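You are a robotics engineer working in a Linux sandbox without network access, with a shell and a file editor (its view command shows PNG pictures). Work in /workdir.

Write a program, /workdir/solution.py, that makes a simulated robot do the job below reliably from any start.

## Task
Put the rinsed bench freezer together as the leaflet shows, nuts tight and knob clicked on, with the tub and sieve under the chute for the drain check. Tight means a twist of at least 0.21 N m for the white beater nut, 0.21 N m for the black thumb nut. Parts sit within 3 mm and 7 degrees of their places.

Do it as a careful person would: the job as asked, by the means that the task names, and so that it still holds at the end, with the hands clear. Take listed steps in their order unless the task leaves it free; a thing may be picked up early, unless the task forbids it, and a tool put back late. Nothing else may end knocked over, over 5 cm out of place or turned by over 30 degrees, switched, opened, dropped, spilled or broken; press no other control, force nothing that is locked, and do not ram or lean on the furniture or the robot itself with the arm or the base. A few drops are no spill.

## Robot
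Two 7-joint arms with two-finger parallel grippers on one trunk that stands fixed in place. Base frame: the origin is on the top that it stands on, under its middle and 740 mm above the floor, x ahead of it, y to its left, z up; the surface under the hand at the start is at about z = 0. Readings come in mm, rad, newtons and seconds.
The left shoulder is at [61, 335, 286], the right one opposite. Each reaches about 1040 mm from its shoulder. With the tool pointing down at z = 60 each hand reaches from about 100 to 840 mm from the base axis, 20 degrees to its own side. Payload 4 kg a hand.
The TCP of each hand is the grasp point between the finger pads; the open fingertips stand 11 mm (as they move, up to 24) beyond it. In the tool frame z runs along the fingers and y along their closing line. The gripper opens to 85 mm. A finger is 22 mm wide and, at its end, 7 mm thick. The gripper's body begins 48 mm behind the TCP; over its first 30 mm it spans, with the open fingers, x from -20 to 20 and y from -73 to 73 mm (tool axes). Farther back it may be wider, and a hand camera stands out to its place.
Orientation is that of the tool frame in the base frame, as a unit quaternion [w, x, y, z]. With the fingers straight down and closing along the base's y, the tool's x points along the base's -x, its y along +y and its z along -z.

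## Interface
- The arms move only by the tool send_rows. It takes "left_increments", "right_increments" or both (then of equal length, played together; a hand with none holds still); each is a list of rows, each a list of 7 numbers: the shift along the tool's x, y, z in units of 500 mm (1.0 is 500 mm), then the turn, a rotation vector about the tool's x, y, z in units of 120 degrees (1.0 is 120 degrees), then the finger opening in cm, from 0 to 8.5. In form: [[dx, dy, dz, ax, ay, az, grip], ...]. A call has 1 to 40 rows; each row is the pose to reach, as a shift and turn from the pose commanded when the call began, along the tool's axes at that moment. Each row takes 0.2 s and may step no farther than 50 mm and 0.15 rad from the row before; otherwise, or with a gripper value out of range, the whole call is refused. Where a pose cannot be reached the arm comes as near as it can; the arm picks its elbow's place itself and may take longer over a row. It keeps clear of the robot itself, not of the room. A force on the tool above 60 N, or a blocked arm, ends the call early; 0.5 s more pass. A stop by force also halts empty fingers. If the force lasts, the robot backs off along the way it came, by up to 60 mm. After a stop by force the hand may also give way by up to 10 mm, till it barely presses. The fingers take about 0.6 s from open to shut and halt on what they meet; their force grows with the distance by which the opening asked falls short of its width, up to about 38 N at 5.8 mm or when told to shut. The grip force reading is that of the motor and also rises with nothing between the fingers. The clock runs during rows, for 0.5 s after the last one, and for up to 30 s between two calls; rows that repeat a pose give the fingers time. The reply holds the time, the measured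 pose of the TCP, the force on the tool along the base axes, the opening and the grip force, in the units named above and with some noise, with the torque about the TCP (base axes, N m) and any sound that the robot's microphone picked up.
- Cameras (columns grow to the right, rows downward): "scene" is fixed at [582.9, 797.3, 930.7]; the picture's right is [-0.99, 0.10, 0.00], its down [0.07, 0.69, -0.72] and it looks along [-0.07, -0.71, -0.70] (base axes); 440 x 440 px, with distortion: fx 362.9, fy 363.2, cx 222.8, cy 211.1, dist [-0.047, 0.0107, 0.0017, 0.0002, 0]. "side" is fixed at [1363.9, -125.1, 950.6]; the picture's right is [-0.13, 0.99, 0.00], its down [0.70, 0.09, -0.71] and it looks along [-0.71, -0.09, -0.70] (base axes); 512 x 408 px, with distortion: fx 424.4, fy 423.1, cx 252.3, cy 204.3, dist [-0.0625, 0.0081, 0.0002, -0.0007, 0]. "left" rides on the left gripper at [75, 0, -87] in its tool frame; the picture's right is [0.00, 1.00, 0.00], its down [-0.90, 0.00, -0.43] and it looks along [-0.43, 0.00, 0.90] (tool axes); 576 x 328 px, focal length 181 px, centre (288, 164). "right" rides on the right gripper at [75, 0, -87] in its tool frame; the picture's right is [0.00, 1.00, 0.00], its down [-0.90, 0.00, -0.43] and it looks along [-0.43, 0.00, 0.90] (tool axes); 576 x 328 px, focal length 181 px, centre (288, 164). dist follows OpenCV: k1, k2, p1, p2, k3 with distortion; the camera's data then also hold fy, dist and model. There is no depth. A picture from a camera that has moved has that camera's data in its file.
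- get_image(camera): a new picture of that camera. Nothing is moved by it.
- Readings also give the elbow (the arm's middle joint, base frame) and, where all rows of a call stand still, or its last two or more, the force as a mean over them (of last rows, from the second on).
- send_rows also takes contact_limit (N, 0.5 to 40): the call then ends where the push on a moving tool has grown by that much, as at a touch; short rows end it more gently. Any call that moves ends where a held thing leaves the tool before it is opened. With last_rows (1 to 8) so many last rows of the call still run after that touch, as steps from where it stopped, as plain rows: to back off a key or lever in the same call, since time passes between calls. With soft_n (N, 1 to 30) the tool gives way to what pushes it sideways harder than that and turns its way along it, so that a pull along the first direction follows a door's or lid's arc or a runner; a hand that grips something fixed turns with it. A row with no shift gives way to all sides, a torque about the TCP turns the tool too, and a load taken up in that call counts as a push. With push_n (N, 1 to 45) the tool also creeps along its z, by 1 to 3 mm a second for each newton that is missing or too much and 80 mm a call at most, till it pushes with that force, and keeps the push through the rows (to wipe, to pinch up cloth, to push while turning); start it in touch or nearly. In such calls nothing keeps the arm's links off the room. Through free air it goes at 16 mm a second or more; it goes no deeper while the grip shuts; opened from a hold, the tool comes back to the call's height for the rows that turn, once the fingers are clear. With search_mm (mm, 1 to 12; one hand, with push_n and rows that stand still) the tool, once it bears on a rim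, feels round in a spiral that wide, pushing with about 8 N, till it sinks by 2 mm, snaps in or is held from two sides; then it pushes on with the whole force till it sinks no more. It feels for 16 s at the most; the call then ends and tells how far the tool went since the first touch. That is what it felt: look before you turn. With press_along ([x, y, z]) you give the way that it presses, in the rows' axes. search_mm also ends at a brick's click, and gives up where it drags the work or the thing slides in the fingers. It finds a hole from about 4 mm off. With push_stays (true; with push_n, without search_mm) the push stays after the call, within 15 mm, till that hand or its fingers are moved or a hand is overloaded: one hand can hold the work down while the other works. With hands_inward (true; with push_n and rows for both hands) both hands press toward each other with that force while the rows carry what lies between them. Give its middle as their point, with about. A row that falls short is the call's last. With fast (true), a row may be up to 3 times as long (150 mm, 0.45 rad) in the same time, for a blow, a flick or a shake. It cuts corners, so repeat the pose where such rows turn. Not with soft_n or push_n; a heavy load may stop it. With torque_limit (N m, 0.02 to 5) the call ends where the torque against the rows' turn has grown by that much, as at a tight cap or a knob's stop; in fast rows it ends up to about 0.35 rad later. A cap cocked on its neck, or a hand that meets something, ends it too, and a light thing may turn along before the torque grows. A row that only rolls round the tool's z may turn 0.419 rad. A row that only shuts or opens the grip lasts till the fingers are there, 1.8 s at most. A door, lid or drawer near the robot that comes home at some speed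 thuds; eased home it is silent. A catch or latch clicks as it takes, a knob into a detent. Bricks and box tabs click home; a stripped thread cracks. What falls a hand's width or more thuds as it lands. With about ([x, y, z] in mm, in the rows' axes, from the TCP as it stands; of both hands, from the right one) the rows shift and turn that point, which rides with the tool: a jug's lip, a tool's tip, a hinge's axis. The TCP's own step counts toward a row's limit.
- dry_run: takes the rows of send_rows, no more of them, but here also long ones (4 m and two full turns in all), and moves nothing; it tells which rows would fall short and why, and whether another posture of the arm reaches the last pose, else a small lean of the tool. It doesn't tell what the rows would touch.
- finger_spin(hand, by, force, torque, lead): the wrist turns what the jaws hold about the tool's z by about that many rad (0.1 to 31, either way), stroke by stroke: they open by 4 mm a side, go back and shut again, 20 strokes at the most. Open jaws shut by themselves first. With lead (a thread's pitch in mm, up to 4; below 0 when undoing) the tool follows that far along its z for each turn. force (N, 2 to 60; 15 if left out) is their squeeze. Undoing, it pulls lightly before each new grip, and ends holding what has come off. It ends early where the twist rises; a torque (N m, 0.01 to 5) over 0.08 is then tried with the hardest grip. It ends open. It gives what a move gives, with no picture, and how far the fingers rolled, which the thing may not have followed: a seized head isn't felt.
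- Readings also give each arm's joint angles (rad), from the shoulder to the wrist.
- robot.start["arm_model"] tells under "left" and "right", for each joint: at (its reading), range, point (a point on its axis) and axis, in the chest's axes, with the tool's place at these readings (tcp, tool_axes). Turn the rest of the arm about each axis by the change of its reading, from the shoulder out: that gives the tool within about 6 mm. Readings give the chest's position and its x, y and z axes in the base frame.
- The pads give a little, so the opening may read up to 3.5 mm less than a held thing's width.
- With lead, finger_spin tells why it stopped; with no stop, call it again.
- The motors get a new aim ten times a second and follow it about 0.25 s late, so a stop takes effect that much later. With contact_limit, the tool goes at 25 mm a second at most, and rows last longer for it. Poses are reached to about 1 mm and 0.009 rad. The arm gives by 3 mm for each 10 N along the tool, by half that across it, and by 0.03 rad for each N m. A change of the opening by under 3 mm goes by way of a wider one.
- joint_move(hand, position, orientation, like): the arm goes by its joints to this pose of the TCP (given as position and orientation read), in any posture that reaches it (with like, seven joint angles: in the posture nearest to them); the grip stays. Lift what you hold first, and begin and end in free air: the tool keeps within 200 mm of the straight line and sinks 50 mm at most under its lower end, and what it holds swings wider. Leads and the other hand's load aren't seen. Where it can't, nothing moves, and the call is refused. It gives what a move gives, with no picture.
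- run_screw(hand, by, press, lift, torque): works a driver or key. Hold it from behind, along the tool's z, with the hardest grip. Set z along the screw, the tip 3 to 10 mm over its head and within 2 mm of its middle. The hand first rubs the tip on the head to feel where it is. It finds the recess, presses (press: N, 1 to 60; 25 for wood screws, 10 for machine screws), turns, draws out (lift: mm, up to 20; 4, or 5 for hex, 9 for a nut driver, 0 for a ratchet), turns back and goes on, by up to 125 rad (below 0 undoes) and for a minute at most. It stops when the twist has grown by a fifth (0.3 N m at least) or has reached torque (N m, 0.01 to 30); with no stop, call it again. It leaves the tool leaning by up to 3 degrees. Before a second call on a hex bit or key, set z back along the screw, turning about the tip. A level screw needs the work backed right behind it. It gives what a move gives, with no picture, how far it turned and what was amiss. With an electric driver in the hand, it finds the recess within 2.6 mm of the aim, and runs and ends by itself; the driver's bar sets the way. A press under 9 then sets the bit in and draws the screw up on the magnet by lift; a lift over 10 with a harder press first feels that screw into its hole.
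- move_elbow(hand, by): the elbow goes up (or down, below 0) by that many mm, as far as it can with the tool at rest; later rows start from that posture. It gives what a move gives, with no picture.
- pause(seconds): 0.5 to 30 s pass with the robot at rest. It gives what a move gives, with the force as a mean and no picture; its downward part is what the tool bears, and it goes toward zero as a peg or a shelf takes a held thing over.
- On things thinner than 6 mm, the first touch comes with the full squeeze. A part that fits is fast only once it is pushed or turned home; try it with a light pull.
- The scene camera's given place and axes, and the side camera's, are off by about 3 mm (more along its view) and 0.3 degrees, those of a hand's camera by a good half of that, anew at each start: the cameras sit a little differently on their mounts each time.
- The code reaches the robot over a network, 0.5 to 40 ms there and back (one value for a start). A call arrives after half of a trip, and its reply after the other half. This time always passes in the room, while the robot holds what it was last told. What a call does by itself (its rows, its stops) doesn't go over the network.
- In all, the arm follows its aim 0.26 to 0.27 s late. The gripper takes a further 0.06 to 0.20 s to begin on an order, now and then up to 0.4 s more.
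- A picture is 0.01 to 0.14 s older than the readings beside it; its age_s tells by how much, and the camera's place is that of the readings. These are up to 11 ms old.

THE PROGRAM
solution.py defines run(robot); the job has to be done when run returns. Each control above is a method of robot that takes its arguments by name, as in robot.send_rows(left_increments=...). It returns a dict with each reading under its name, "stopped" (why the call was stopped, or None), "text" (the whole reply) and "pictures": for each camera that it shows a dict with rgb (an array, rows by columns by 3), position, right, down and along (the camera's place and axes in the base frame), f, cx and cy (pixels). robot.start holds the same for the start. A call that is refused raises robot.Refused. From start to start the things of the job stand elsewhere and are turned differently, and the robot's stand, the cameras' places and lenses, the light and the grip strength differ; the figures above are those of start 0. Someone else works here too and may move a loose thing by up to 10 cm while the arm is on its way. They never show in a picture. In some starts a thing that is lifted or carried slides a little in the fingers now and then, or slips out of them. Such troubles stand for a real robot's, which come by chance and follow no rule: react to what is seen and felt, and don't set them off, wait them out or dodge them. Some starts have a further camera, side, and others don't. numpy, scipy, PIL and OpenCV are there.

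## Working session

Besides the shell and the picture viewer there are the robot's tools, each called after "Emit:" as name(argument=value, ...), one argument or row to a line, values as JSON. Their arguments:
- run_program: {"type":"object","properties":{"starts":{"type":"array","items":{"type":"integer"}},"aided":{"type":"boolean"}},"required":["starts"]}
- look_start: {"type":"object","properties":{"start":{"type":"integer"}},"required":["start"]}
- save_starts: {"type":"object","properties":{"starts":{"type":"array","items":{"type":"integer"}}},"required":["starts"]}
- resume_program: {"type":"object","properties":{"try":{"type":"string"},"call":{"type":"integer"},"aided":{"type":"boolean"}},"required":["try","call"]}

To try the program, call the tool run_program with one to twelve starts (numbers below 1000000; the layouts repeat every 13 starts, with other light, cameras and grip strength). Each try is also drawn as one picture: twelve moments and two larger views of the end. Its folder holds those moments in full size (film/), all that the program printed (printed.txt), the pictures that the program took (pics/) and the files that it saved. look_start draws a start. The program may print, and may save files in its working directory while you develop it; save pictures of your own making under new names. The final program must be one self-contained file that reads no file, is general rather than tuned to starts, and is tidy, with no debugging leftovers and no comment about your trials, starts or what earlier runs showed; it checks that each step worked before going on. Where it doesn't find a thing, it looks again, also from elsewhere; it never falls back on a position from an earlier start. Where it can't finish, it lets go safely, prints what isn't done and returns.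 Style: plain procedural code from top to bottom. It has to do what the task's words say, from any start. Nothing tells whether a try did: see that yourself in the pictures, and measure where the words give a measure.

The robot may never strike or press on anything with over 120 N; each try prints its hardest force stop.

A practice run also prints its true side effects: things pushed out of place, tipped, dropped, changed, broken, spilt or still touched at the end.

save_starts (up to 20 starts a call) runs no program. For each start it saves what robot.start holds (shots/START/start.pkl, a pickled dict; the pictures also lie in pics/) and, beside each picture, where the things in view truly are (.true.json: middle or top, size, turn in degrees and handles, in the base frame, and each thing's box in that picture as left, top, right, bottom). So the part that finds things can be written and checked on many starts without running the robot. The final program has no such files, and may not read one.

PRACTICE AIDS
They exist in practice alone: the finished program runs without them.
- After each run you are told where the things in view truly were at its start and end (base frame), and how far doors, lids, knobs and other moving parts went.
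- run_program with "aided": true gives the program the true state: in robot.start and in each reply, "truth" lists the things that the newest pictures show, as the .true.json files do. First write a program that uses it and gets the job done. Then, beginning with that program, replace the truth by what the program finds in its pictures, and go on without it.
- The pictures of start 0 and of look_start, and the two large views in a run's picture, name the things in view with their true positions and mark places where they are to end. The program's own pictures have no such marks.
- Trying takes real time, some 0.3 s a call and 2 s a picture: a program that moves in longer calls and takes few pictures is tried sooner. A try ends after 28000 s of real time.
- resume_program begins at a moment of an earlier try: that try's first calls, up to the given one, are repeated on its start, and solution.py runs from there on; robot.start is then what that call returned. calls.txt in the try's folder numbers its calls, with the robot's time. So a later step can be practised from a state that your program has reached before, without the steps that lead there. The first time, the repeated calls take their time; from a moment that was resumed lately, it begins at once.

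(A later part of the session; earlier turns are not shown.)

```bash
cd /workdir && cat src/20_motion.py src/30_vision.py
```

```text
# ---------------------------------------------------------------- the arms

HANDS = ('right', 'left')
OPEN = 85.0
CAMERA = (75, 0, -87)  # its place in the tool frame
WRIST = 310.0  # from the TCP back to the wrist's bend
NEAR, FAR = 262.0, 724.0  # what the arm spans well from shoulder to wrist
STRAY = 100.0  # how far someone else may have moved a loose thing

job = {}  # the robot, its newest readings and the state of the work
aims = {}  # hand: the commanded pose
openings = {}  # hand: the commanded opening
places = {}  # thing: its pose, for all that are not in a hand
held = {}  # hand: the thing in it and that thing's pose in the tool frame
fitted = {}  # part: the plan by which it came into its seat


class Trouble(Exception):
    """A step went wrong."""


class OutOfReach(Trouble):
    """An arm does not get where it should."""


def call(control, **arguments):
    reply = getattr(job['robot'], control)(**arguments)
    job.update(reply)
    job['snapped'] = job.get('snapped') or 'snap' in reply['text']
    return reply


def tool(hand):
    w, x, y, z = job[hand + '_orientation']
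    pose = at(*job[hand + '_position'])
    pose[:3, :3] = Rotation.from_quat([x, y, z, w]).as_matrix()
    return pose


def width(hand):
    return job[hand + '_width']


def other_than(hand):
    return HANDS[hand == 'right']


def shoulder(hand):
    points = job['arm_model'][hand]['point']
    return np.r_[points[0][:2], points[1][2]] + job['chest position']


def bases(hand):
    """The feet of the arms, which this hand has to keep clear of."""
    return {'own base': at(*shoulder(hand)[:2]), 'other base': at(*shoulder(other_than(hand))[:2])}


def heading(hand, point):
    way = np.asarray(point)[:2] - shoulder(hand)[:2]
    return np.degrees(np.arctan2(way[1], way[0]))


def wrist_of(pose):
    return apply(pose, [0, 0, -WRIST])


def roll_of(hand, pose):
    """How far the camera's side of the hand is turned from the arm's heading."""
    return wrap(np.degrees(np.arctan2(pose[0, 1], -pose[1, 1])) - heading(hand, wrist_of(pose)))


def strain(hand, pose):
    """By how many mm a pose lies outside of what the arm spans well; below 0 inside."""
    way = wrist_of(pose) - shoulder(hand)
    return max(norm(way) - FAR, NEAR - norm(way), 200 - norm(way[:2]))


def within_reach(hand, pose):
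    """The pose, leaned about the TCP as far as the arm needs to get there."""
    way = wrist_of(pose) - shoulder(hand)
    axis = np.array([way[1], -way[0], 0]) / norm(way[:2]) * (1 if norm(way[:2]) > 350 else -1)
    pose = pose.copy()
    for _ in range(45):
        if strain(hand, pose) <= 0:
            break
        pose[:3, :3] = moved(np.r_[0, 0, 0, axis])[:3, :3] @ pose[:3, :3]
    return pose


def plain_posture(hand, pose):
    """Joint angles for a pose, with the elbow straight over the line to the wrist."""
    way = wrist_of(pose) - shoulder(hand)
    upper, lower, span = 421.0, 314.0, np.clip(norm(way), 250, 733)
    elbow = np.pi - np.arccos((upper ** 2 + lower ** 2 - span ** 2) / (2 * upper * lower))
    lift = np.arctan2(norm(way[:2]), way[2]) - np.arcsin(lower * np.sin(elbow) / span)
    head = np.arctan2(way[1], way[0])
    wrist = Rotation.from_euler('ZY', [head, lift + elbow]).as_matrix().T @ pose[:3, :3]
    sign = 1 if hand == 'right' else -1
    return np.degrees([sign * head, lift, 0, elbow, -sign * np.arctan2(wrist[1, 2], wrist[0, 2]),
                       np.arccos(np.clip(wrist[2, 2], -1, 1)), sign * np.arctan2(wrist[2, 1], wrist[2, 0])])


def rows_along(start, poses, step):
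    """Poses one row apart that lead from start through the given ones."""
    rows = []
    for pose in poses:
        change = step_of(inv(start) @ pose)
        count = int(max(norm(change[:3]) / step, norm(change[3:]) / 8.4)) + 1
        rows += [start @ moved(change * k / count) for k in range(1, count + 1)]
        start = pose
    return rows


def increments(hand, rows):
    units = np.array([500, 500, 500, 120, 120, 120])
    return {hand + '_increments': [
        [*map(float, step_of(inv(aims[hand]) @ row) / units), float(openings[hand]) / 10] for row in rows]}


def move(hand, *poses, step=48.0, **options):
    """Goes through the poses in straight lines. Returns why it ended early, or None."""
    rows = rows_along(aims[hand], poses, step)
    for first in range(0, len(rows), 40):
        batch = rows[first:first + 40]
        reply = call('send_rows', **increments(hand, batch), **options)
        ended = reply['stopped'] or ('out of reach' if 'out of reach' in reply['text'] else None)
        off, turned = gap(tool(hand), batch[-1])
        aims[hand] = tool(hand) if ended or off > 2.5 or turned > 1 else batch[-1]
        if ended:
            return ended
    return None


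def set_fingers(hand, opening):
    openings[hand] = float(np.clip(opening, 0, OPEN))
    call('send_rows', **increments(hand, [aims[hand]]))


def straighten(hand, pose):
    """Brings the arm to a pose in free air by its joints, in the plain posture."""
    x, y, z, w = map(float, Rotation.from_matrix(pose[:3, :3]).as_quat())
    try:
        call('joint_move', hand=hand, position=[*map(float, pose[:3, 3])], orientation=[w, x, y, z],
             like=[*map(float, np.radians(plain_posture(hand, pose)))])
    except job['robot'].Refused as refusal:
        print(f'The {hand} arm keeps its posture: {refusal}')
    aims[hand] = tool(hand)


def body_points(hand):
    """Points on the hand and on what it holds, in the tool frame."""
    points = hull_points(hand_shape(width(hand) if hand in held else openings[hand]), 16)
    if hand in held:
        name, grip = held[hand]
        points = np.vstack([points, apply(grip, hull_points(shape_of(name), 12))])
    return points


def clearance(points, things):
    """The least distance of the points to the things, as far as it is under 15 mm."""
    least = 15.0
    for name, pose in things.items():
        shape, local = shape_of(name), apply(inv(pose), points)
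        local = local[(norm(local[:, :2], axis=1) < radius_of(shape) + 15) & (local[:, 2] < shape[:, 7].max() + 15)]
        if len(local):
            least = min(least, distance(shape, local).min())
    return least


def lift_needed(points, margin):
    """How far points must rise to pass with this margin over the table and all on it, even if it was moved."""
    lift = margin - points[:, 2].min()
    for name, pose in places.items():
        if not toppled(pose):
            shape, local = shape_of(name), apply(inv(pose), points)
            around = margin + STRAY * (name in PARTS and name not in fitted and pose[2, 3] < 50)
            local = local[norm(local[:, :2], axis=1) < radius_of(shape) + around]
            over = side_distance(shape, local) < around
            if over.any():
                lift = max(lift, (shape[:, 7] - local[:, 2:])[over].max() + margin)
    return lift


def route(hand, goal, margin=16.0):
    """Poses that swing the hand round its shoulder to the goal, or as near over it as is safe."""
    centre = shoulder(hand)
    ends, leans = [], []
    for pose in (aims[hand], goal):
        yaw = heading(hand, wrist_of(pose)) + roll_of(hand, pose)
        ends.append([norm(pose[:2, 3] - centre[:2]), heading(hand, pose[:3, 3]), pose[2, 3], yaw])
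        leans.append(step_of(inv(at(*pose[:3, 3], yaw) @ DOWN) @ pose))
    first, last = np.array(ends)
    change = np.abs(last - first)
    length = np.hypot(change[0], np.radians(change[1]) * max(first[0], last[0]))
    count = int(max(np.hypot(length, change[2]) / 40, np.hypot(change[3], norm(leans[1] - leans[0])) / 7.5)) + 1
    points = body_points(hand)
    poses, lifts = [], []
    for share in np.linspace(0, 1, 2 * count + 1):
        radius, head, z, yaw = first + (last - first) * share
        x, y = centre[:2] + radius * np.array([np.cos(np.radians(head)), np.sin(np.radians(head))])
        poses.append(at(x, y, z, yaw) @ DOWN @ moved(leans[0] + (leans[1] - leans[0]) * share))
        lifts.append(max(0, lift_needed(apply(within_reach(hand, poses[-1]), points), margin)))
    heights = np.array([pose[2, 3] for pose in poses]) + lifts
    apart = np.abs(np.subtract.outer(range(len(poses)), range(len(poses))))
    heights = (heights - 12 * np.maximum(apart - 2, 0)).max(1)
    heights = np.r_[heights[::2], poses[-1][2, 3] + lifts[-1]]
    poses = [within_reach(hand, raised(pose, z - pose[2, 3])) for pose, z in zip(poses[::2] + poses[-1:], heights)]
    return [pose for pose, before in zip(poses, [aims[hand]] + poses) if max(gap(pose, before)) > 0.5]


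def park(hand):
    """Takes the hand out of the other one's way."""
    side = -1 if hand == 'right' else 1
    x, y = shoulder(hand)[:2] + [330, side * 260]
    travel(hand, at(x, y, 340, side * 38) @ DOWN)


def travel(hand, goal):
    """Takes the hand through free air to the goal, or as near over it as is safe."""
    other = other_than(hand)
    side = -1 if other == 'right' else 1
    if side * (tool(other)[1, 3] - goal[1, 3]) < 330 and side * tool(other)[1, 3] < 500:
        park(other)
    for _ in range(3):
        poses = route(hand, goal)
        ended = move(hand, *poses)
        if ended not in (None, 'out of reach'):
            raise Trouble(f'the {hand} hand was stopped on its way: {ended}')
        if not ended and abs(job[hand + '_joint angles'][2]) < 0.9:
            return
        lift = lift_needed(apply(tool(hand), body_points(hand)), 60)
        if lift > 0:
            move(hand, within_reach(hand, raised(aims[hand], lift)))
        straighten(hand, within_reach(hand, aims[hand]))
    if move(hand, *route(hand, goal)):
        raise OutOfReach(f'the {hand} hand does not get to {goal[:3, 3].round()}')


# ---------------------------------------------------------------- pictures

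mounts = {}  # hand: the step from its camera's given place to its true one
TRIALS = np.random.default_rng(0).uniform(-1, 1, (4000, 9))


def view_of(camera, picture):
    """A picture with its camera's pose and lens."""
    pose = at(*picture['position'])
    axes = np.array([picture['right'], picture['down'], picture['along']]).T
    pose[:3, :3] = Rotation.from_matrix(axes).as_matrix()
    return {'camera': camera, 'pose': pose, 'image': cv2.GaussianBlur(np.float32(picture['rgb']), (0, 0), 0.5),
            'focal': np.array([picture['f'], picture.get('fy', picture['f'])]),
            'centre': np.array([picture['cx'], picture['cy']]) - 0.5,
            'bend': picture.get('dist', [0, 0])[:2], 'free': np.ones(picture['rgb'].shape[:2], np.uint8)}


def hand_view(hand, picture):
    """The same for a hand's camera, with its mount corrected and the fingers masked out."""
    view = view_of(hand, picture)
    view['pose'] = view['pose'] @ moved(mounts[hand])
    for prism in hand_shape(width(hand))[:10]:
        corners = project(view, apply(tool(hand), hull_points([prism], 100)))
        cv2.fillConvexPoly(view['free'], cv2.convexHull(corners.clip(-3000, 3000).round().astype(np.int32)), 0)
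    view['free'] = cv2.erode(view['free'], np.ones((5, 5), np.uint8), borderValue=0)
    return view


def look(hand):
    call('pause', seconds=0.5)
    return hand_view(hand, call('get_image', camera=hand)['pictures'][hand])


def project(view, points):
    local = apply(inv(view['pose']), points)
    flat = local[..., :2] / np.maximum(local[..., 2:], 1)
    square = np.minimum((flat ** 2).sum(-1, keepdims=True), 2)
    return flat * (1 + view['bend'][0] * square + view['bend'][1] * square ** 2) * view['focal'] + view['centre']


def sample(image, pixels, mode=cv2.INTER_LINEAR):
    """The image at a table of pixel positions; 0 outside of it."""
    return cv2.remap(image, pixels.clip(-9, 9999).astype(np.float32), None, mode)


def hidden(eye, points, things):
    """Which points the given things hide from the eye."""
    way = eye - points
    way /= norm(way, axis=1, keepdims=True)
    rays = points[:, None] + way[:, None] * (1.5 * 1.13 ** np.arange(44))[:, None]
    blocked = np.zeros(rays.shape[:2], bool)
    for name, pose in things.items():
        shape, local = shape_of(name), apply(inv(pose), rays)
        near = (norm(local[..., :2], axis=2) < radius_of(shape)) & (local[..., 2] < shape[:, 7].max())
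        blocked[near] |= distance(shape, local[near]) < -0.1
    return blocked.any(1)


def edges_seen(view, name, pose):
    """Rows of point and direction, in the thing's frame, on those of its edges that a view shows."""
    shape = shape_of(name)
    eye = apply(inv(pose), view['pose'][:3, 3])
    rows = []
    for index, prism in enumerate(shape):
        x, y, half_x, half_y, radius, wall, foot, top, edges = prism
        spacing = np.clip((half_x + half_y + radius) / 12, 1.5, 8)
        found = [outline(prism, inset, top, spacing, spacing) for inset in (0, wall) if edges and inset < SOLID]
        if edges == ALL:
            found.append(outline(prism, 0, foot, spacing, spacing))
            across = np.array([y - eye[1], eye[0] - x]) * radius / max(1, np.hypot(y - eye[1], eye[0] - x))
            posts = [across, -across] if radius else [(i * half_x, j * half_y) for i in (1, -1) for j in (1, -1)]
            if top - foot > 11:
                found += [segment((x + i, y + j, foot), (x + i, y + j, top), 3, 3) for i, j in posts]
        for part in found:
            rows.append(part[distance(np.delete(shape, index, 0), part[:, :3]) > 0.3] if len(shape) > 1 else part)
    rows = np.vstack(rows)
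    points = apply(pose, rows[:, :3])
    free = sample(view['free'], project(view, points)[None], cv2.INTER_NEAREST)[0] > 0
    return rows[free & ~hidden(view['pose'][:3, 3], points, {**places, name: pose})]


def contrast_across(view, pose, edges, reach):
    """For each edge point its normal in the picture and the colour step at quarter pixels along it."""
    pixels = project(view, apply(pose, edges[:, :3]))
    along = project(view, apply(pose, edges[:, :3] + 0.1 * edges[:, 3:])) - pixels
    along /= norm(along, axis=1, keepdims=True) + 1e-9
    normals = along[:, ::-1] * [-1, 1]
    lines = pixels[:, None] + normals[:, None] * (np.arange(-4 * reach - 2, 4 * reach + 3) / 4)[:, None]
    colours = sum(sample(view['image'], lines + k * along[:, None], cv2.INTER_CUBIC) for k in (-0.8, 0, 0.8)) / 3
    return normals, norm(colours[:, 4:] - colours[:, :-4], axis=2) / np.sqrt(colours[:, 2:-2].mean(2).clip(20) / 128)


def match_edges(name, scene, spread):
    """Fits a thing's edges to pictures.

    scene(values) gives the views and the thing's pose; spread says how far each value may be from 0.
    Returns the values and the share of the edges that were found where they should be.
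    """
    spread = np.array(spread, float)
    values = np.zeros(len(spread))
    for stage in range(5):
        views, pose = scene(values)
        if stage in (0, 2):
            edges = [edges_seen(view, name, pose) for view in views]
            used = [k for k in range(len(views)) if len(edges[k]) > 5]
            if not used:
                return values, 0.0

        def pixels(trial):
            cameras, place = scene(trial)
            return np.vstack([project(cameras[k], apply(place, edges[k][:, :3])) for k in used])

        reach = (16, 5, 3, 2, 2)[stage]
        normals, contrast = map(np.vstack, zip(*(contrast_across(views[k], pose, edges[k], reach) for k in used)))
        now = pixels(values)
        slopes = np.array([((pixels(values + 0.01 * unit) - now) * normals).sum(1) / 0.01
                           for unit in np.eye(len(values))]).T
        each = np.arange(len(slopes))
        if stage < 2:
            trials = TRIALS[:, :len(values)] * spread * (1, 0.25)[stage] * (np.arange(len(TRIALS)) > 0)[:, None]
            gain = cv2.GaussianBlur(np.sqrt(contrast.clip(0, 60)), (0, 1), (3, 1.5)[stage])
            some = each[::len(each) // 400 + 1]
            index = (4 * (trials @ slopes[some].T + reach)).round().astype(int).clip(0, 8 * reach)
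            doubt = 1 - 0.02 * (((values + trials) / spread) ** 2).sum(1)
            values = values + trials[(gain[some, index].mean(1) * doubt).argmax()]
            continue
        offsets = np.arange(1, 8 * reach) / 4 - reach
        peaks = (contrast[:, 1:-1] >= contrast[:, 2:]) & (contrast[:, 1:-1] > contrast[:, :-2])
        best = (peaks * np.sqrt(contrast[:, 1:-1]) * np.exp(-2 * (offsets / reach) ** 2)).argmax(1)
        left, peak, right = (contrast[each, best + k] for k in range(3))
        shifts = offsets[best] + np.clip((left - right) / np.minimum(left - 2 * peak + right, -1e-6), -2, 2) / 8
        strength = np.clip((peak - 5) / 15, 0, 1) * peaks[each, best]
        prior, change = 1 / spread ** 2, np.zeros(len(values))
        for scale in (1.0, 0.7, 0.5, 0.4, 0.3, 0.3):
            weights = strength / (1 + ((shifts - slopes @ change) / scale) ** 2)
            change = np.linalg.solve(slopes.T @ (slopes * weights[:, None]) + np.diag(prior),
                                     slopes.T @ (weights * shifts) - prior * values)
        values = values + change
    return values, float((strength * np.exp(-((shifts - slopes @ change) / 0.8) ** 2)).mean())


def refine(name, views, pose, spread, frame=None):
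    """The pose near the given one that fits the views, and how well; spread goes by the frame's axes."""
    frame = pose if frame is None else frame

    def scene(values):
        return views, frame @ moved(values) @ inv(frame) @ pose

    values, quality = match_edges(name, scene, np.maximum(spread, 0.01))
    return scene(values)[1], quality


def calibrate(views, pose):
    """The freezer's pose and the step that corrects the camera's mount, from views of its top."""
    def scene(values):
        return ([{**view, 'pose': view['pose'] @ moved(values[3:])} for view in views],
                pose @ at(values[0], values[1], 0, values[2]))

    values, quality = match_edges('freezer', scene, [4, 4, 1.5, 3, 3, 3, 0.3, 0.3, 0.3])
    return scene(values)[1], values[3:], quality
```

```bash
cd /workdir && cat src/35_find.py src/40_plan.py
```

```text
# ---------------------------------------------------------------- finding things
# A pattern lists patches that have a colour (weight above 0) or lack it, each at its prism's top.


def round_pattern(colour, radius, bore, z):
    """A ring or disc of one colour with the green table round it."""
    return [(colour, 1, [disc(radius - 1, 0, z, bore=bore)]), ('green', -1, [disc(radius - 1, 0, z, bore=bore)]),
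            ('green', 1, [disc(radius + 11, 0, z, bore=radius + 4)])]


PATTERNS = {
    'freezer': [
        ('blue', 1.5, [box(-136, -96, -92, 92, 0, 168)]),
        ('blue', -1, [box(-88, 90, -106, 106, 0, 168), box(-160, -72, -115, 115, 0, 168, wall=16)]),
        ('green', -2, [box(-145, 90, -106, 106, 0, 168)]),
        ('green', 0.5, [box(-175, 120, -135, 135, 0, 168, wall=20)])],
    'leaflet': [
        ('white', 1, [box(-30, -4, -205, 205, 0, 15)]), ('green', -1, [box(-30, -4, -205, 205, 0, 15)]),
        ('green', 0.7, [box(6, 30, -205, 205, 0, 15)]), ('green', 0.3, pair(box(-30, 0, 222, 245, 0, 15), 'y'))],
    'gasket': [('blue', 2, [disc(76, 0, 10, bore=70)]), ('blue', -2, [disc(62, 0, 10), disc(95, 0, 10, bore=84)])],
    'pan': [
        ('black', 1, [box(-50, 50, -60, 60, 0, 20)]), ('green', -1, [box(-50, 50, -60, 60, 0, 20, wall=8)]),
        ('green', 1, [box(-64, 64, -74, 74, 0, 20, wall=8)])],
    'rack': [
        ('white', 1, [box(-142, 33, -23, 23, 0, 8, wall=10)]), ('green', -1, [box(-142, 33, -23, 23, 0, 8)]),
        ('green', 0.7, [box(-157, 48, -38, 38, 0, 8, wall=9)]),
        ('yellow', 0.6, [box(-73, -61, -5, 5, 0, 66), box(-127, -115, -5, 5, 0, 66)])],
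    'scraper': [('yellow', 2, [box(-11, 3, -5, 5, 0, 66)]), ('yellow', -2, [box(-24, 16, -18, 18, 0, 66, wall=6)])],
    'gate': [(colour, weight, [box(-19, 19, -5, 5, 0, 88)])
             for colour, weight in (('steel', 2), ('green', -1), ('white', -1))],
    'lid': [
        ('steel', 1, [disc(75, 0, 6)]), ('green', -1, [disc(75, 0, 6)]), ('green', 1, [disc(95, 0, 6, bore=83)]),
        ('green', -0.5, pair(disc(12, 0, 6, x=91, y=-20), 'x')), ('black', 0.3, [disc(20, 0, 24, y=36.6)])],
    'tub': round_pattern('white', 46.1, 41, 53) + [('green', -0.5, [disc(38, 0, 53)])],
    'knob': round_pattern('red', 12.8, 0, 23),
    'seal': round_pattern('orange', 12.6, 8, 12),
    'cover': round_pattern('black', 29.4, 0, 8),
    'sieve': round_pattern('steel', 48.5, 40, 31) + [
        ('black', 0.5, [box(62, 115, -5, 5, 0, 35)]), ('green', -0.5, [box(62, 115, -5, 5, 0, 35)])],
    'hopper': round_pattern('white', 29.2, 24, 58) + [('green', -0.5, [disc(22, 0, 58)])],
    'guard': round_pattern('steel', 25, 19, 5) + [('green', -0.5, [disc(5, 0, 5)])],
    'beater': [
        ('green', -2.2, [box(-9, 9, -11, 11, 0, 52)]),
        ('green', -1.8, pair(box(36, 48, -6, 6, 0, 40), 'x')), ('green', -1.5, pair(box(-2, 2, 16, 52, 0, 24), 'y')),
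        ('green', 2.5, [box(14 * i, 40 * i, 17 * j, 45 * j, 0, 24) for i in (1, -1) for j in (1, -1)])],
    'white nut': round_pattern('white', 13.7, 4, 18),
    'black nut': round_pattern('black', 13.6, 0, 18),
    'chute': [
        ('steel', 0.5, [box(-21, 21, -22, 22, 0, 15)]), ('green', -1, [box(-21, 21, -22, 22, 0, 15)]),
        ('green', -1, pair(disc(6.5, 0, 26, x=32, y=16.3), 'x')),
        ('green', 1.5, [*pair(box(28, 38, -24, 3, 0, 15), 'x'), *pair(box(-30, 30, 30, 38, 0, 15), 'y')])],
}
IN_RACK = {'scraper': (-63.4, -117.4), 'gate': (0,)}  # kind: its slots along the rack
tints = {}  # camera: the table's colour in its pictures


def colours_of(view):
    """For each pixel, how far it is of each colour; the green table sets the white balance."""
    if 'colours' not in view:
        image = view['image']
        red, green, blue = image.transpose(2, 0, 1)
        table = (green > 1.15 * red) & (green > 1.08 * blue) & (green > 50) & (view['free'] > 0)
        if table.mean() > 0.04 or view['camera'] not in tints:
            tints[view['camera']] = np.median(image[table], 0) if table.any() else np.array([108, 150, 122])
        red, green, blue = (image / tints[view['camera']] * [0.72, 1, 0.81]).astype(np.float32).transpose(2, 0, 1)

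        def over(value, low, high):
            return np.clip((value - low) / (high - low), 0, 1)

        brightest = np.maximum(np.maximum(red, green), blue)
        warm = over((red - blue) / (red + 0.1), 0.25, 0.5)
        hue = (green - blue) / np.maximum(red - blue, 0.05)
        greenness = over((green - red) / (green + 0.1), 0.08, 0.17) * over((green - blue) / (green + 0.1), 0, 0.09)
        bluish = over((blue - red) / (blue + 0.1), 0.25, 0.45) * over(blue / (green + 0.01), 1.05, 1.25)
        grey = (1 - greenness) * (1 - warm) * (1 - bluish)
        view['colours'] = {
            'green': greenness, 'blue': bluish, 'red': warm * over(hue, 0.16, 0.08),
            'orange': warm * over(hue, 0.08, 0.16) * over(hue, 0.6, 0.45), 'yellow': warm * over(hue, 0.45, 0.6),
            'black': grey * over(brightest, 0.7, 0.5), 'steel': grey * over(brightest, 0.45, 0.7),
            'white': grey * over(np.minimum(red, blue), 0.8, 1.1)}
    return view['colours']


def plan_view(views, colour, z, corner, cells, size):
    """How far each cell of a level grid at the height z has a colour in the views that show it."""
    rows, columns = np.mgrid[:cells, :cells]
    points = np.dstack([corner[0] + size * columns, corner[1] + size * rows, z + 0 * rows])
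    total, count = np.zeros((2, cells, cells), np.float32)
    for view in views:
        eye, pixels = view['pose'][:3, 3], project(view, points)
        free = sample(view['free'], pixels, cv2.INTER_NEAREST)
        if 'freezer' in places and z < 160:
            body = apply(places['freezer'], hull_points(SHAPES['freezer'][:1], 300))
            shadow = eye + (body - eye) * (eye[2] - z) / np.maximum(eye[2] - np.maximum(body[:, 2:], z), 20)
            shadow = np.vstack([shadow, body])[:, :2]
            cv2.fillConvexPoly(free, cv2.convexHull(((shadow - corner) / size).round().astype(np.int32)), 0)
        weight = free * ((eye[2] - z) / norm(points - eye, axis=2)) ** 4
        total += weight * sample(colours_of(view)[colour], pixels)
        count += weight
    return total / (count + 0.005)


def pattern_of(name, rest):
    """A thing's pattern as it stands, or as it lies toppled in this rest."""
    pattern = PATTERNS[kind_of(name)]
    if toppled(rest):
        boxes = [box(*np.ravel(bounds([prism], rest), 'F')) for prism in shape_of(name)]
        (x0, y0, _), (x1, y1, top) = bounds(shape_of(name), rest)
        pattern = [(pattern[0][0], 1, boxes), ('green', -1, boxes),
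                   ('green', 1, [box(x0 - 12, x1 + 12, y0 - 12, y1 + 12, 0, top, wall=8)])]
    return [(colour, weight, np.array(prisms, float)) for colour, weight, prisms in pattern]


def candidates(name, views, centre, span, count, rest=np.eye(4)):
    """The poses within span of the centre where a thing's pattern fits best, with their scores."""
    pattern = pattern_of(name, rest)
    radius = max(radius_of(prisms) for _, _, prisms in pattern)
    size = np.clip(radius / 20, 2.5, 7)
    corner, cells = np.asarray(centre[:2]) - span - radius, int(2 * (span + radius) / size)
    taken = np.zeros((cells, cells), np.uint8)
    for other, pose in places.items():
        if other != name and (other != 'rack' or kind_of(name) not in IN_RACK or toppled(rest)):
            for prism in shape_of(other):
                rim = apply(pose, outline(prism, 0, prism[7], 6)[:, :3])[:, :2]
                rim = ((rim - corner) / size).round().astype(np.int32)
                cv2.polylines(taken, [rim], True, 1, int(8 / size))
                if other != 'gasket':
                    cv2.fillPoly(taken, [rim], 1)
    plans = {(colour, z): np.where(taken, 0.7 * (colour == 'green'), plan_view(views, colour, z, corner, cells, size))
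             for colour, z in {(colour, prisms[0, 7]) for colour, _, prisms in pattern}}
    half = int(radius / size) + 1
    rows, columns = np.mgrid[-half:half + 1, -half:half + 1] * size
    stencil = np.dstack([columns, rows, 0 * rows])
    period = 360 if toppled(rest) else PERIODS.get(kind_of(name), 1)
    best, turned = np.full((cells, cells), -9.0), np.zeros((cells, cells))
    for yaw in np.arange(0, period, np.degrees(1.6 * size / radius)):
        score = 0
        for colour, weight, prisms in pattern:
            mask = np.clip(0.5 - side_distance(prisms, apply(at(yaw=-yaw), stencil)).min(2) / size, 0, 1)
            score = score + cv2.filter2D(np.float32(plans[colour, prisms[0, 7]]), -1, weight * mask / mask.sum(),
                                         borderType=cv2.BORDER_CONSTANT)
        turned[score > best] = yaw
        best = np.maximum(best, score)
    found = []
    for _ in range(count):
        row, column = np.unravel_index(best.argmax(), best.shape)
        found.append((at(corner[0] + size * column, corner[1] + size * row, 0, turned[row, column]) @ rest, best.max()))
        cv2.circle(best, (int(column), int(row)), int(max(16, radius / 4) / size), -9, -1)
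    return found


def settle(name, views, pose, play):
    """Fits a thing that lies at most play mm from this pose, and just as level, to its nearest views."""
    views = sorted(views, key=lambda view: norm(view['pose'][:3, 3] - pose[:3, 3]))[:3]
    turn = min(12, np.degrees(play / radius_of(shape_of(name))))
    turn *= toppled(pose) or (kind_of(name) in PERIODS and kind_of(name) not in IN_RACK)
    return refine(name, views, pose, [play, play, 0, 0, 0, turn], at(*crown(name, pose)))


def free_slots(name, rack):
    """The poses in which a part can stand in the rack."""
    slots = [rack @ at(x, 0, 8, yaw) for x in IN_RACK[kind_of(name)] for yaw in (0, 180)]
    return [slot for slot in slots
            if all(other in ('rack', name) or gap(slot, pose)[0] > 25 for other, pose in places.items())]


def find_racked(name, views):
    racks = [places['rack'], places['rack'] @ at(-109, yaw=180)] if 'rack' in places else []
    return [settle(name, views, slot, 2.5) + (candidates(name, views, slot[:3, 3], 4, 1)[0][1],)
            for rack in racks for slot in free_slots(name, rack)]


def find_loose(name, views, centre, span, rest):
    return [settle(name, views, pose, 6) + (score,) for pose, score in candidates(name, views, centre, span, 3, rest)]


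def find(name, views, centre, span, fallen):
    """A thing's pose on the table within span of the centre, or None; if it may have fallen, in any rest."""
    if name == 'leaflet':
        pose, score = candidates(name, views, apply(places['freezer'], [-140, -400, 0]), 200, 1)[0]
        return pose if score > 1.4 else None
    fits = find_racked(name, views) if kind_of(name) in IN_RACK else find_loose(name, views, centre, span, at())
    for rest in rests_of(name) if fallen else ():
        fits += find_loose(name, views, centre, span, rest)
    pose, quality, score = max(fits, key=lambda fit: 2 * fit[1] + fit[2], default=(None, 0, 0))
    return pose if quality > 0.3 and quality + score > 1.85 else None


def take_stock(names, views, centre, span, fallen=()):
    """Finds these things anew; the plainest come first, so that they cannot pass for the others."""
    for name in names:
        places.pop(name, None)
    for name in sorted(names, key=lambda name: list(PATTERNS).index(kind_of(name))):
        pose = find(name, views, centre, span, name in fallen)
        if pose is not None:
            places[name] = pose


# ---------------------------------------------------------------- grips and where the parts go

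# kind: its grips, each as width between the pads, greatest lean of the hand, x, y, height of the
# fingertips, height of the middle of the gripped band, directions of the camera's side
GRIPS = {
    'gasket': [(8, 0, 72.9, 0, 4, 7, (90, 270))],
    'seal': [(23.5, 0, 0, 0, 3, 7.5, (0,))],
    'beater': [(26.8, 20, 0, 0, 32, 42, (0, 180))],
    'scraper': [(12, 30, -4, 0, 48, 57, (0, 180))],
    'white nut': [(27.4, 0, 0, 0, 4, 11, (0,))],
    'lid': [(42, 20, 0, 36.6, 8.5, 16, (0, 180))],
    'black nut': [(27.6, 0, 0, 0, 4, 11, (0,))],
    'hopper': [(57, 30, 0, 0, 32, 45, (0,))],
    'guard': [(11.5, 10, 0, 0, 9, 16, (0,))],
    'cover': [(17, 20, 0, 0, 10.5, 18, (0,))],
    'gate': [(12, 20, 0, 0, 77, 82, (0, 180))],
    'knob': [(26.5, 20, 0, 0, 5, 13, (0,))],
    'pan': [(3, 20, 50.7, 0, 10.5, 15, (90, 270)), (3, 20, 0, 60.6, 10.5, 15, (0, 180))],
    'tub': [(5, 20, 42.5, 0, 36, 45, (90, 270))],
    'sieve': [(13.6, 30, 66, 0, 22, 31.5, (0, 180))],
    'chute': [(46, 40, 0, -4, 10, 19, (90, 270))],
}
# Further grips that only serve to bring a thing out into the open.
SPARE_GRIPS = {
    'seal': [(23.5, 40, 0, 0, 2, 8, (0,))],
    'white nut': [(27.4, 40, 0, 0, 2, 11, (0,))],
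    'lid': [(42, 30, 0, 36.6, 8.5, 16, (45, 90, 135, 225, 270, 315))],
    'black nut': [(27.6, 40, 0, 0, 2, 11, (0,))],
    'guard': [(11.5, 40, 0, 0, 7, 16, (0,))],
    'cover': [(17, 40, 0, 0, 9.5, 19, (0,))],
    'knob': [(26.5, 40, 0, 0, 3, 13, (0,))],
    'sieve': [(8.8, 20, 44.1 * np.cos(np.radians(turn)), 44.1 * np.sin(np.radians(turn)), 23, 29.7,
               (turn + 90, turn - 90)) for turn in range(60, 301, 20)],
}
# kind: its grip when it lies toppled, as width between the pads, x and z on the thing, and the
# height of the fingers' lowest corner over the table
RIGHTING_GRIPS = {
    'scraper': (16.6, -4, 56, 1), 'gate': (41, 0, 82, 1), 'seal': (23.5, 0, 17.5, 1.5), 'white nut': (27.4, 0, 18, 3),
    'black nut': (27.6, 0, 18, 3), 'knob': (26.5, 0, 19, 3), 'hopper': (57, 0, 48, 16)}
TUB_TAPER = 9.0
# kind: its seats in the freezer's frame, how far over the seat it may first meet a rim, and how far
# over the seat it may be let go
SEATS = {
    'gasket': ([at(z=168)], 9, 6),
    'seal': ([at(z=95)], 67, 5),
    'beater': ([at(z=98, yaw=90)], 64, 4),
    'scraper': ([at(0, 48.3, 101.5, 90), at(0, -48.3, 101.5, -90)], 37, 4),
    'white nut': ([at(z=155)], 7, 3),
    'lid': ([at(z=178, yaw=90)], 22, 4),
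    'black nut': ([at(19.7, -91, 190.5), at(19.7, 91, 190.5)], 10, 4),
    'hopper': ([at(-36, 0, 186)], 16, 4),
    'guard': ([at(-36, 0, 218)], 26, 4),
    'cover': ([at(-36, 0, 238)], 6, 3.5),
    'gate': ([at(113.4, 0, 90, 90)], 60, 4),
    'knob': ([at(113.4, 0, 178)], 12, 4),
    'pan': ([at(192, 0, 4)], 8, 3),
    'tub': ([at(192, 0, 8)], 6, 3.5),
    'sieve': ([at(192, 0, 35, 90)], 26, 4),
    'chute': ([at(147.5, 0, 71, 90)], 18, 4),
}
SLOT_DEPTH = 21.0  # of the rack's slots
barred = set()  # hands that did not get to the part that is being fetched


def grips_of(name, spare):
    """Each way to hold a thing that stands: what it costs, its width, and the tool's pose in the thing's frame."""
    spots = [(0, spot) for spot in GRIPS[kind_of(name)]]
    spots += [(1, spot) for spot in SPARE_GRIPS.get(kind_of(name), []) if spare]
    found = []
    for cost, (across, most, x, y, low, middle, yaws) in spots:
        for lean in range(-most, most + 1, 5 if kind_of(name) == 'scraper' else 10):
            beyond = (middle - low - 11 * abs(np.sin(np.radians(lean)))) / np.cos(np.radians(lean))
            leaned = DOWN @ moved([0, 0, 0, 0, lean, 0]) @ at(z=beyond - tip_of(across))
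            wall = moved([x, y, middle, 0, TUB_TAPER * (name == 'tub'), 0])
            found += [(cost + abs(lean) / 10, across, wall @ at(yaw=yaw) @ leaned) for yaw in yaws]
    return sorted(found, key=lambda grip: grip[0])


def righting_grips(name, leans):
    """The same for a thing that lies toppled; the fingers close along the axis that it fell about."""
    across, x, z, low = RIGHTING_GRIPS[kind_of(name)]
    found = []
    for rest in rests_of(name):
        for yaw in (90, 270):
            for lean in leans:
                pose = at(*apply(rest, [x, 0, z])[:2], low, yaw) @ DOWN @ moved([0, 0, 0, 0, lean, 0])
                pose = pose @ at(11 * np.sign(pose[2, 0].round(3)), 0, -tip_of(across))
                found.append((abs(abs(lean) - 42) / 15, across, inv(rest) @ pose))
    return sorted(found, key=lambda grip: grip[0])


def likenesses(name, pose):
    """The poses in which a thing lies just the same."""
    return [pose @ at(yaw=yaw) for yaw in range(0, 360, PERIODS.get(kind_of(name), 15))]


def awkwardness(hand, pose, rise):
    """How hard it is for the arm to hold the tool in a pose and higher by rise; 99 if it can't."""
    stretch = max(strain(hand, pose), strain(hand, raised(pose, rise)))
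    if stretch > 0 or tilt_of(pose @ DOWN) > 60:
        return 99.0
    twist, bend, last = plain_posture(hand, pose)[4:] * (1 if hand == 'right' else [1, 1, -1])
    roll = roll_of(hand, pose)
    roll = max(abs(roll), abs(roll + wrap(last - roll)))
    if abs(twist) > 100 or bend > 110 or roll > 163:
        return 99.0
    return (roll / 120) ** 2 + max(0, roll - 145) / 6 + (twist / 80) ** 2 + max(0, stretch + 15) / 20


def best_stance(hand, name, poses, grip, choices, rise, bound):
    """The cheapest way for the hand to come down by rise to a grip on the thing in one of the poses.

    Returns the cost, the thing's pose and one of the choices of opening; the pose is None if none will do.
    """
    others = {other: pose for other, pose in places.items() if other != name} | bases(hand)
    best = bound, None, None
    for cost, pose in sorted(((awkwardness(hand, pose @ grip, rise), pose) for pose in poses), key=lambda o: o[0]):
        for opening in choices:
            base = cost + (choices[0] - opening) / 12
            if base >= best[0]:
                break
            points = apply(pose @ grip, hull_points(hand_shape(opening), 7))
            path = np.vstack([points + [0, 0, lift] for lift in np.linspace(0, rise, 4)])
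            room = clearance(path, others) if points[:, 2].min() > 0.5 else 0
            total = base + max(0, 10 - room) ** 2 / 15
            if room > 0.5 and total < best[0] and clearance(path, {name: pose}) > 0.5:
                best = total, pose, opening
    return best


def plan_transfer(name, source, goals, grips, rise, hands=HANDS):
    """The hand, grip and stances that best bring a thing to one of that hand's goals, or None."""
    best, plan = 50.0, None
    for awkward, across, grip in grips:
        for hand in hands:
            cost = awkward + 0.3 * (hand == 'left') + 20 * (hand in barred)
            if cost >= best:
                continue
            extra, start, opening = best_stance(
                hand, name, likenesses(name, source), grip, (min(OPEN, across + 22), across + 11), 35, best - cost)
            if start is None:
                continue
            ends = [pose for goal in goals[hand] for pose in likenesses(name, goal)]
            more, end, parting = best_stance(
                hand, name, ends, grip, (across + 9, across + 6), rise, best - cost - extra)
            if end is not None:
                best = cost + extra + more
                plan = {'name': name, 'hand': hand, 'grip': grip, 'across': across, 'start': start,
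                        'opening': opening, 'end': end, 'parting': parting, 'cost': best}
    return plan


def plan_fitting(name, source):
    """A plan that brings a standing part from the source to a free seat, or None."""
    seats, rim, slack = SEATS[kind_of(name)]
    seats = [seat for seat in seats if not any(np.allclose(seat, plan['seat']) for plan in fitted.values())]
    goals = {hand: [freezer[hand] @ raised(seat, slack) for seat in seats] for hand in HANDS}
    plan = plan_transfer(name, source, goals, grips_of(name, False), rim + 7 - slack)
    if plan:
        plan['end'] = raised(plan['end'], -slack)
        plan['seat'] = min(seats, key=lambda seat: gap(freezer[plan['hand']] @ seat, plan['end'])[0])
    return plan


def free_spots(name, near):
    """Bare places on the table with room for a thing, the nearest first."""
    room = max(radius_of(shape_of(name)), shape_of(name)[:, 7].max() / 2) + 20
    spots = job['bare'][job['bare'][:, 3] > room, :3]
    for other, pose in places.items():
        if other != name:
            tall = shape_of(other)[:, 7].max() > 120
            spots = spots[side_distance(shape_of(other), apply(inv(pose), spots)).min(1) > room + 30 * tall]
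    spots = spots[np.argsort(norm(spots - near, axis=1))]
    while len(spots):
        yield spots[0]
        spots = spots[norm(spots - spots[0], axis=1) > 70]


def plan_righting(name, source):
    """A plan that stands a toppled part up again, in the rack or on the table, or None."""
    if kind_of(name) in IN_RACK:
        goals = free_slots(name, places['rack']) if 'rack' in places else []
    else:
        goals = [at(*spot) for spot in islice(free_spots(name, source[:3, 3]), 5)]
    grips = righting_grips(name, (-50, -42, -34, 34, 42, 50))
    return plan_transfer(name, source, dict.fromkeys(HANDS, goals), grips, 35)


def plan_onward(name, source):
    return plan_righting(name, source) if toppled(source) else plan_fitting(name, source)


def plan_aside(name):
    """A plan that puts a part, as it lies, on a bare place from which it can be taken further, or None."""
    source, plans = places[name], []
    middle = crown(name, source) * [1, 1, 0]
    grips = righting_grips(name, (-20, 0, 20)) if toppled(source) else grips_of(name, True)
    round_part = kind_of(name) not in PERIODS and not toppled(source)
    for spot in islice(free_spots(name, middle), 25):
        for turn in (0,) if round_part else (0, 45, -45, 90, -90, 135, -135, 180):
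            goal = at(*spot, turn) @ at(*-middle) @ source
            if not toppled(source):
                goal = at(*spot, yaw_of(goal))
            onward = plan_onward(name, goal)
            plan = onward and plan_transfer(name, source, dict.fromkeys(HANDS, [goal]), grips, 35)
            if plan:
                plans.append((plan['cost'] + onward['cost'] + norm(spot - middle) / 200, plan))
        if len(plans) > 5:
            break
    return min(plans, key=lambda option: option[0])[1] if plans else None


def lying_on(name):
    """The loose parts that would be lifted along with this one."""
    points = apply(places[name], hull_points(shape_of(name), 4))
    path = np.vstack([points + [0, 0, lift] for lift in (6, 15, 30)])
    return [other for other in places if other in PARTS and other != name and other not in fitted
            and clearance(path, {other: places[other]}) < 0]
```

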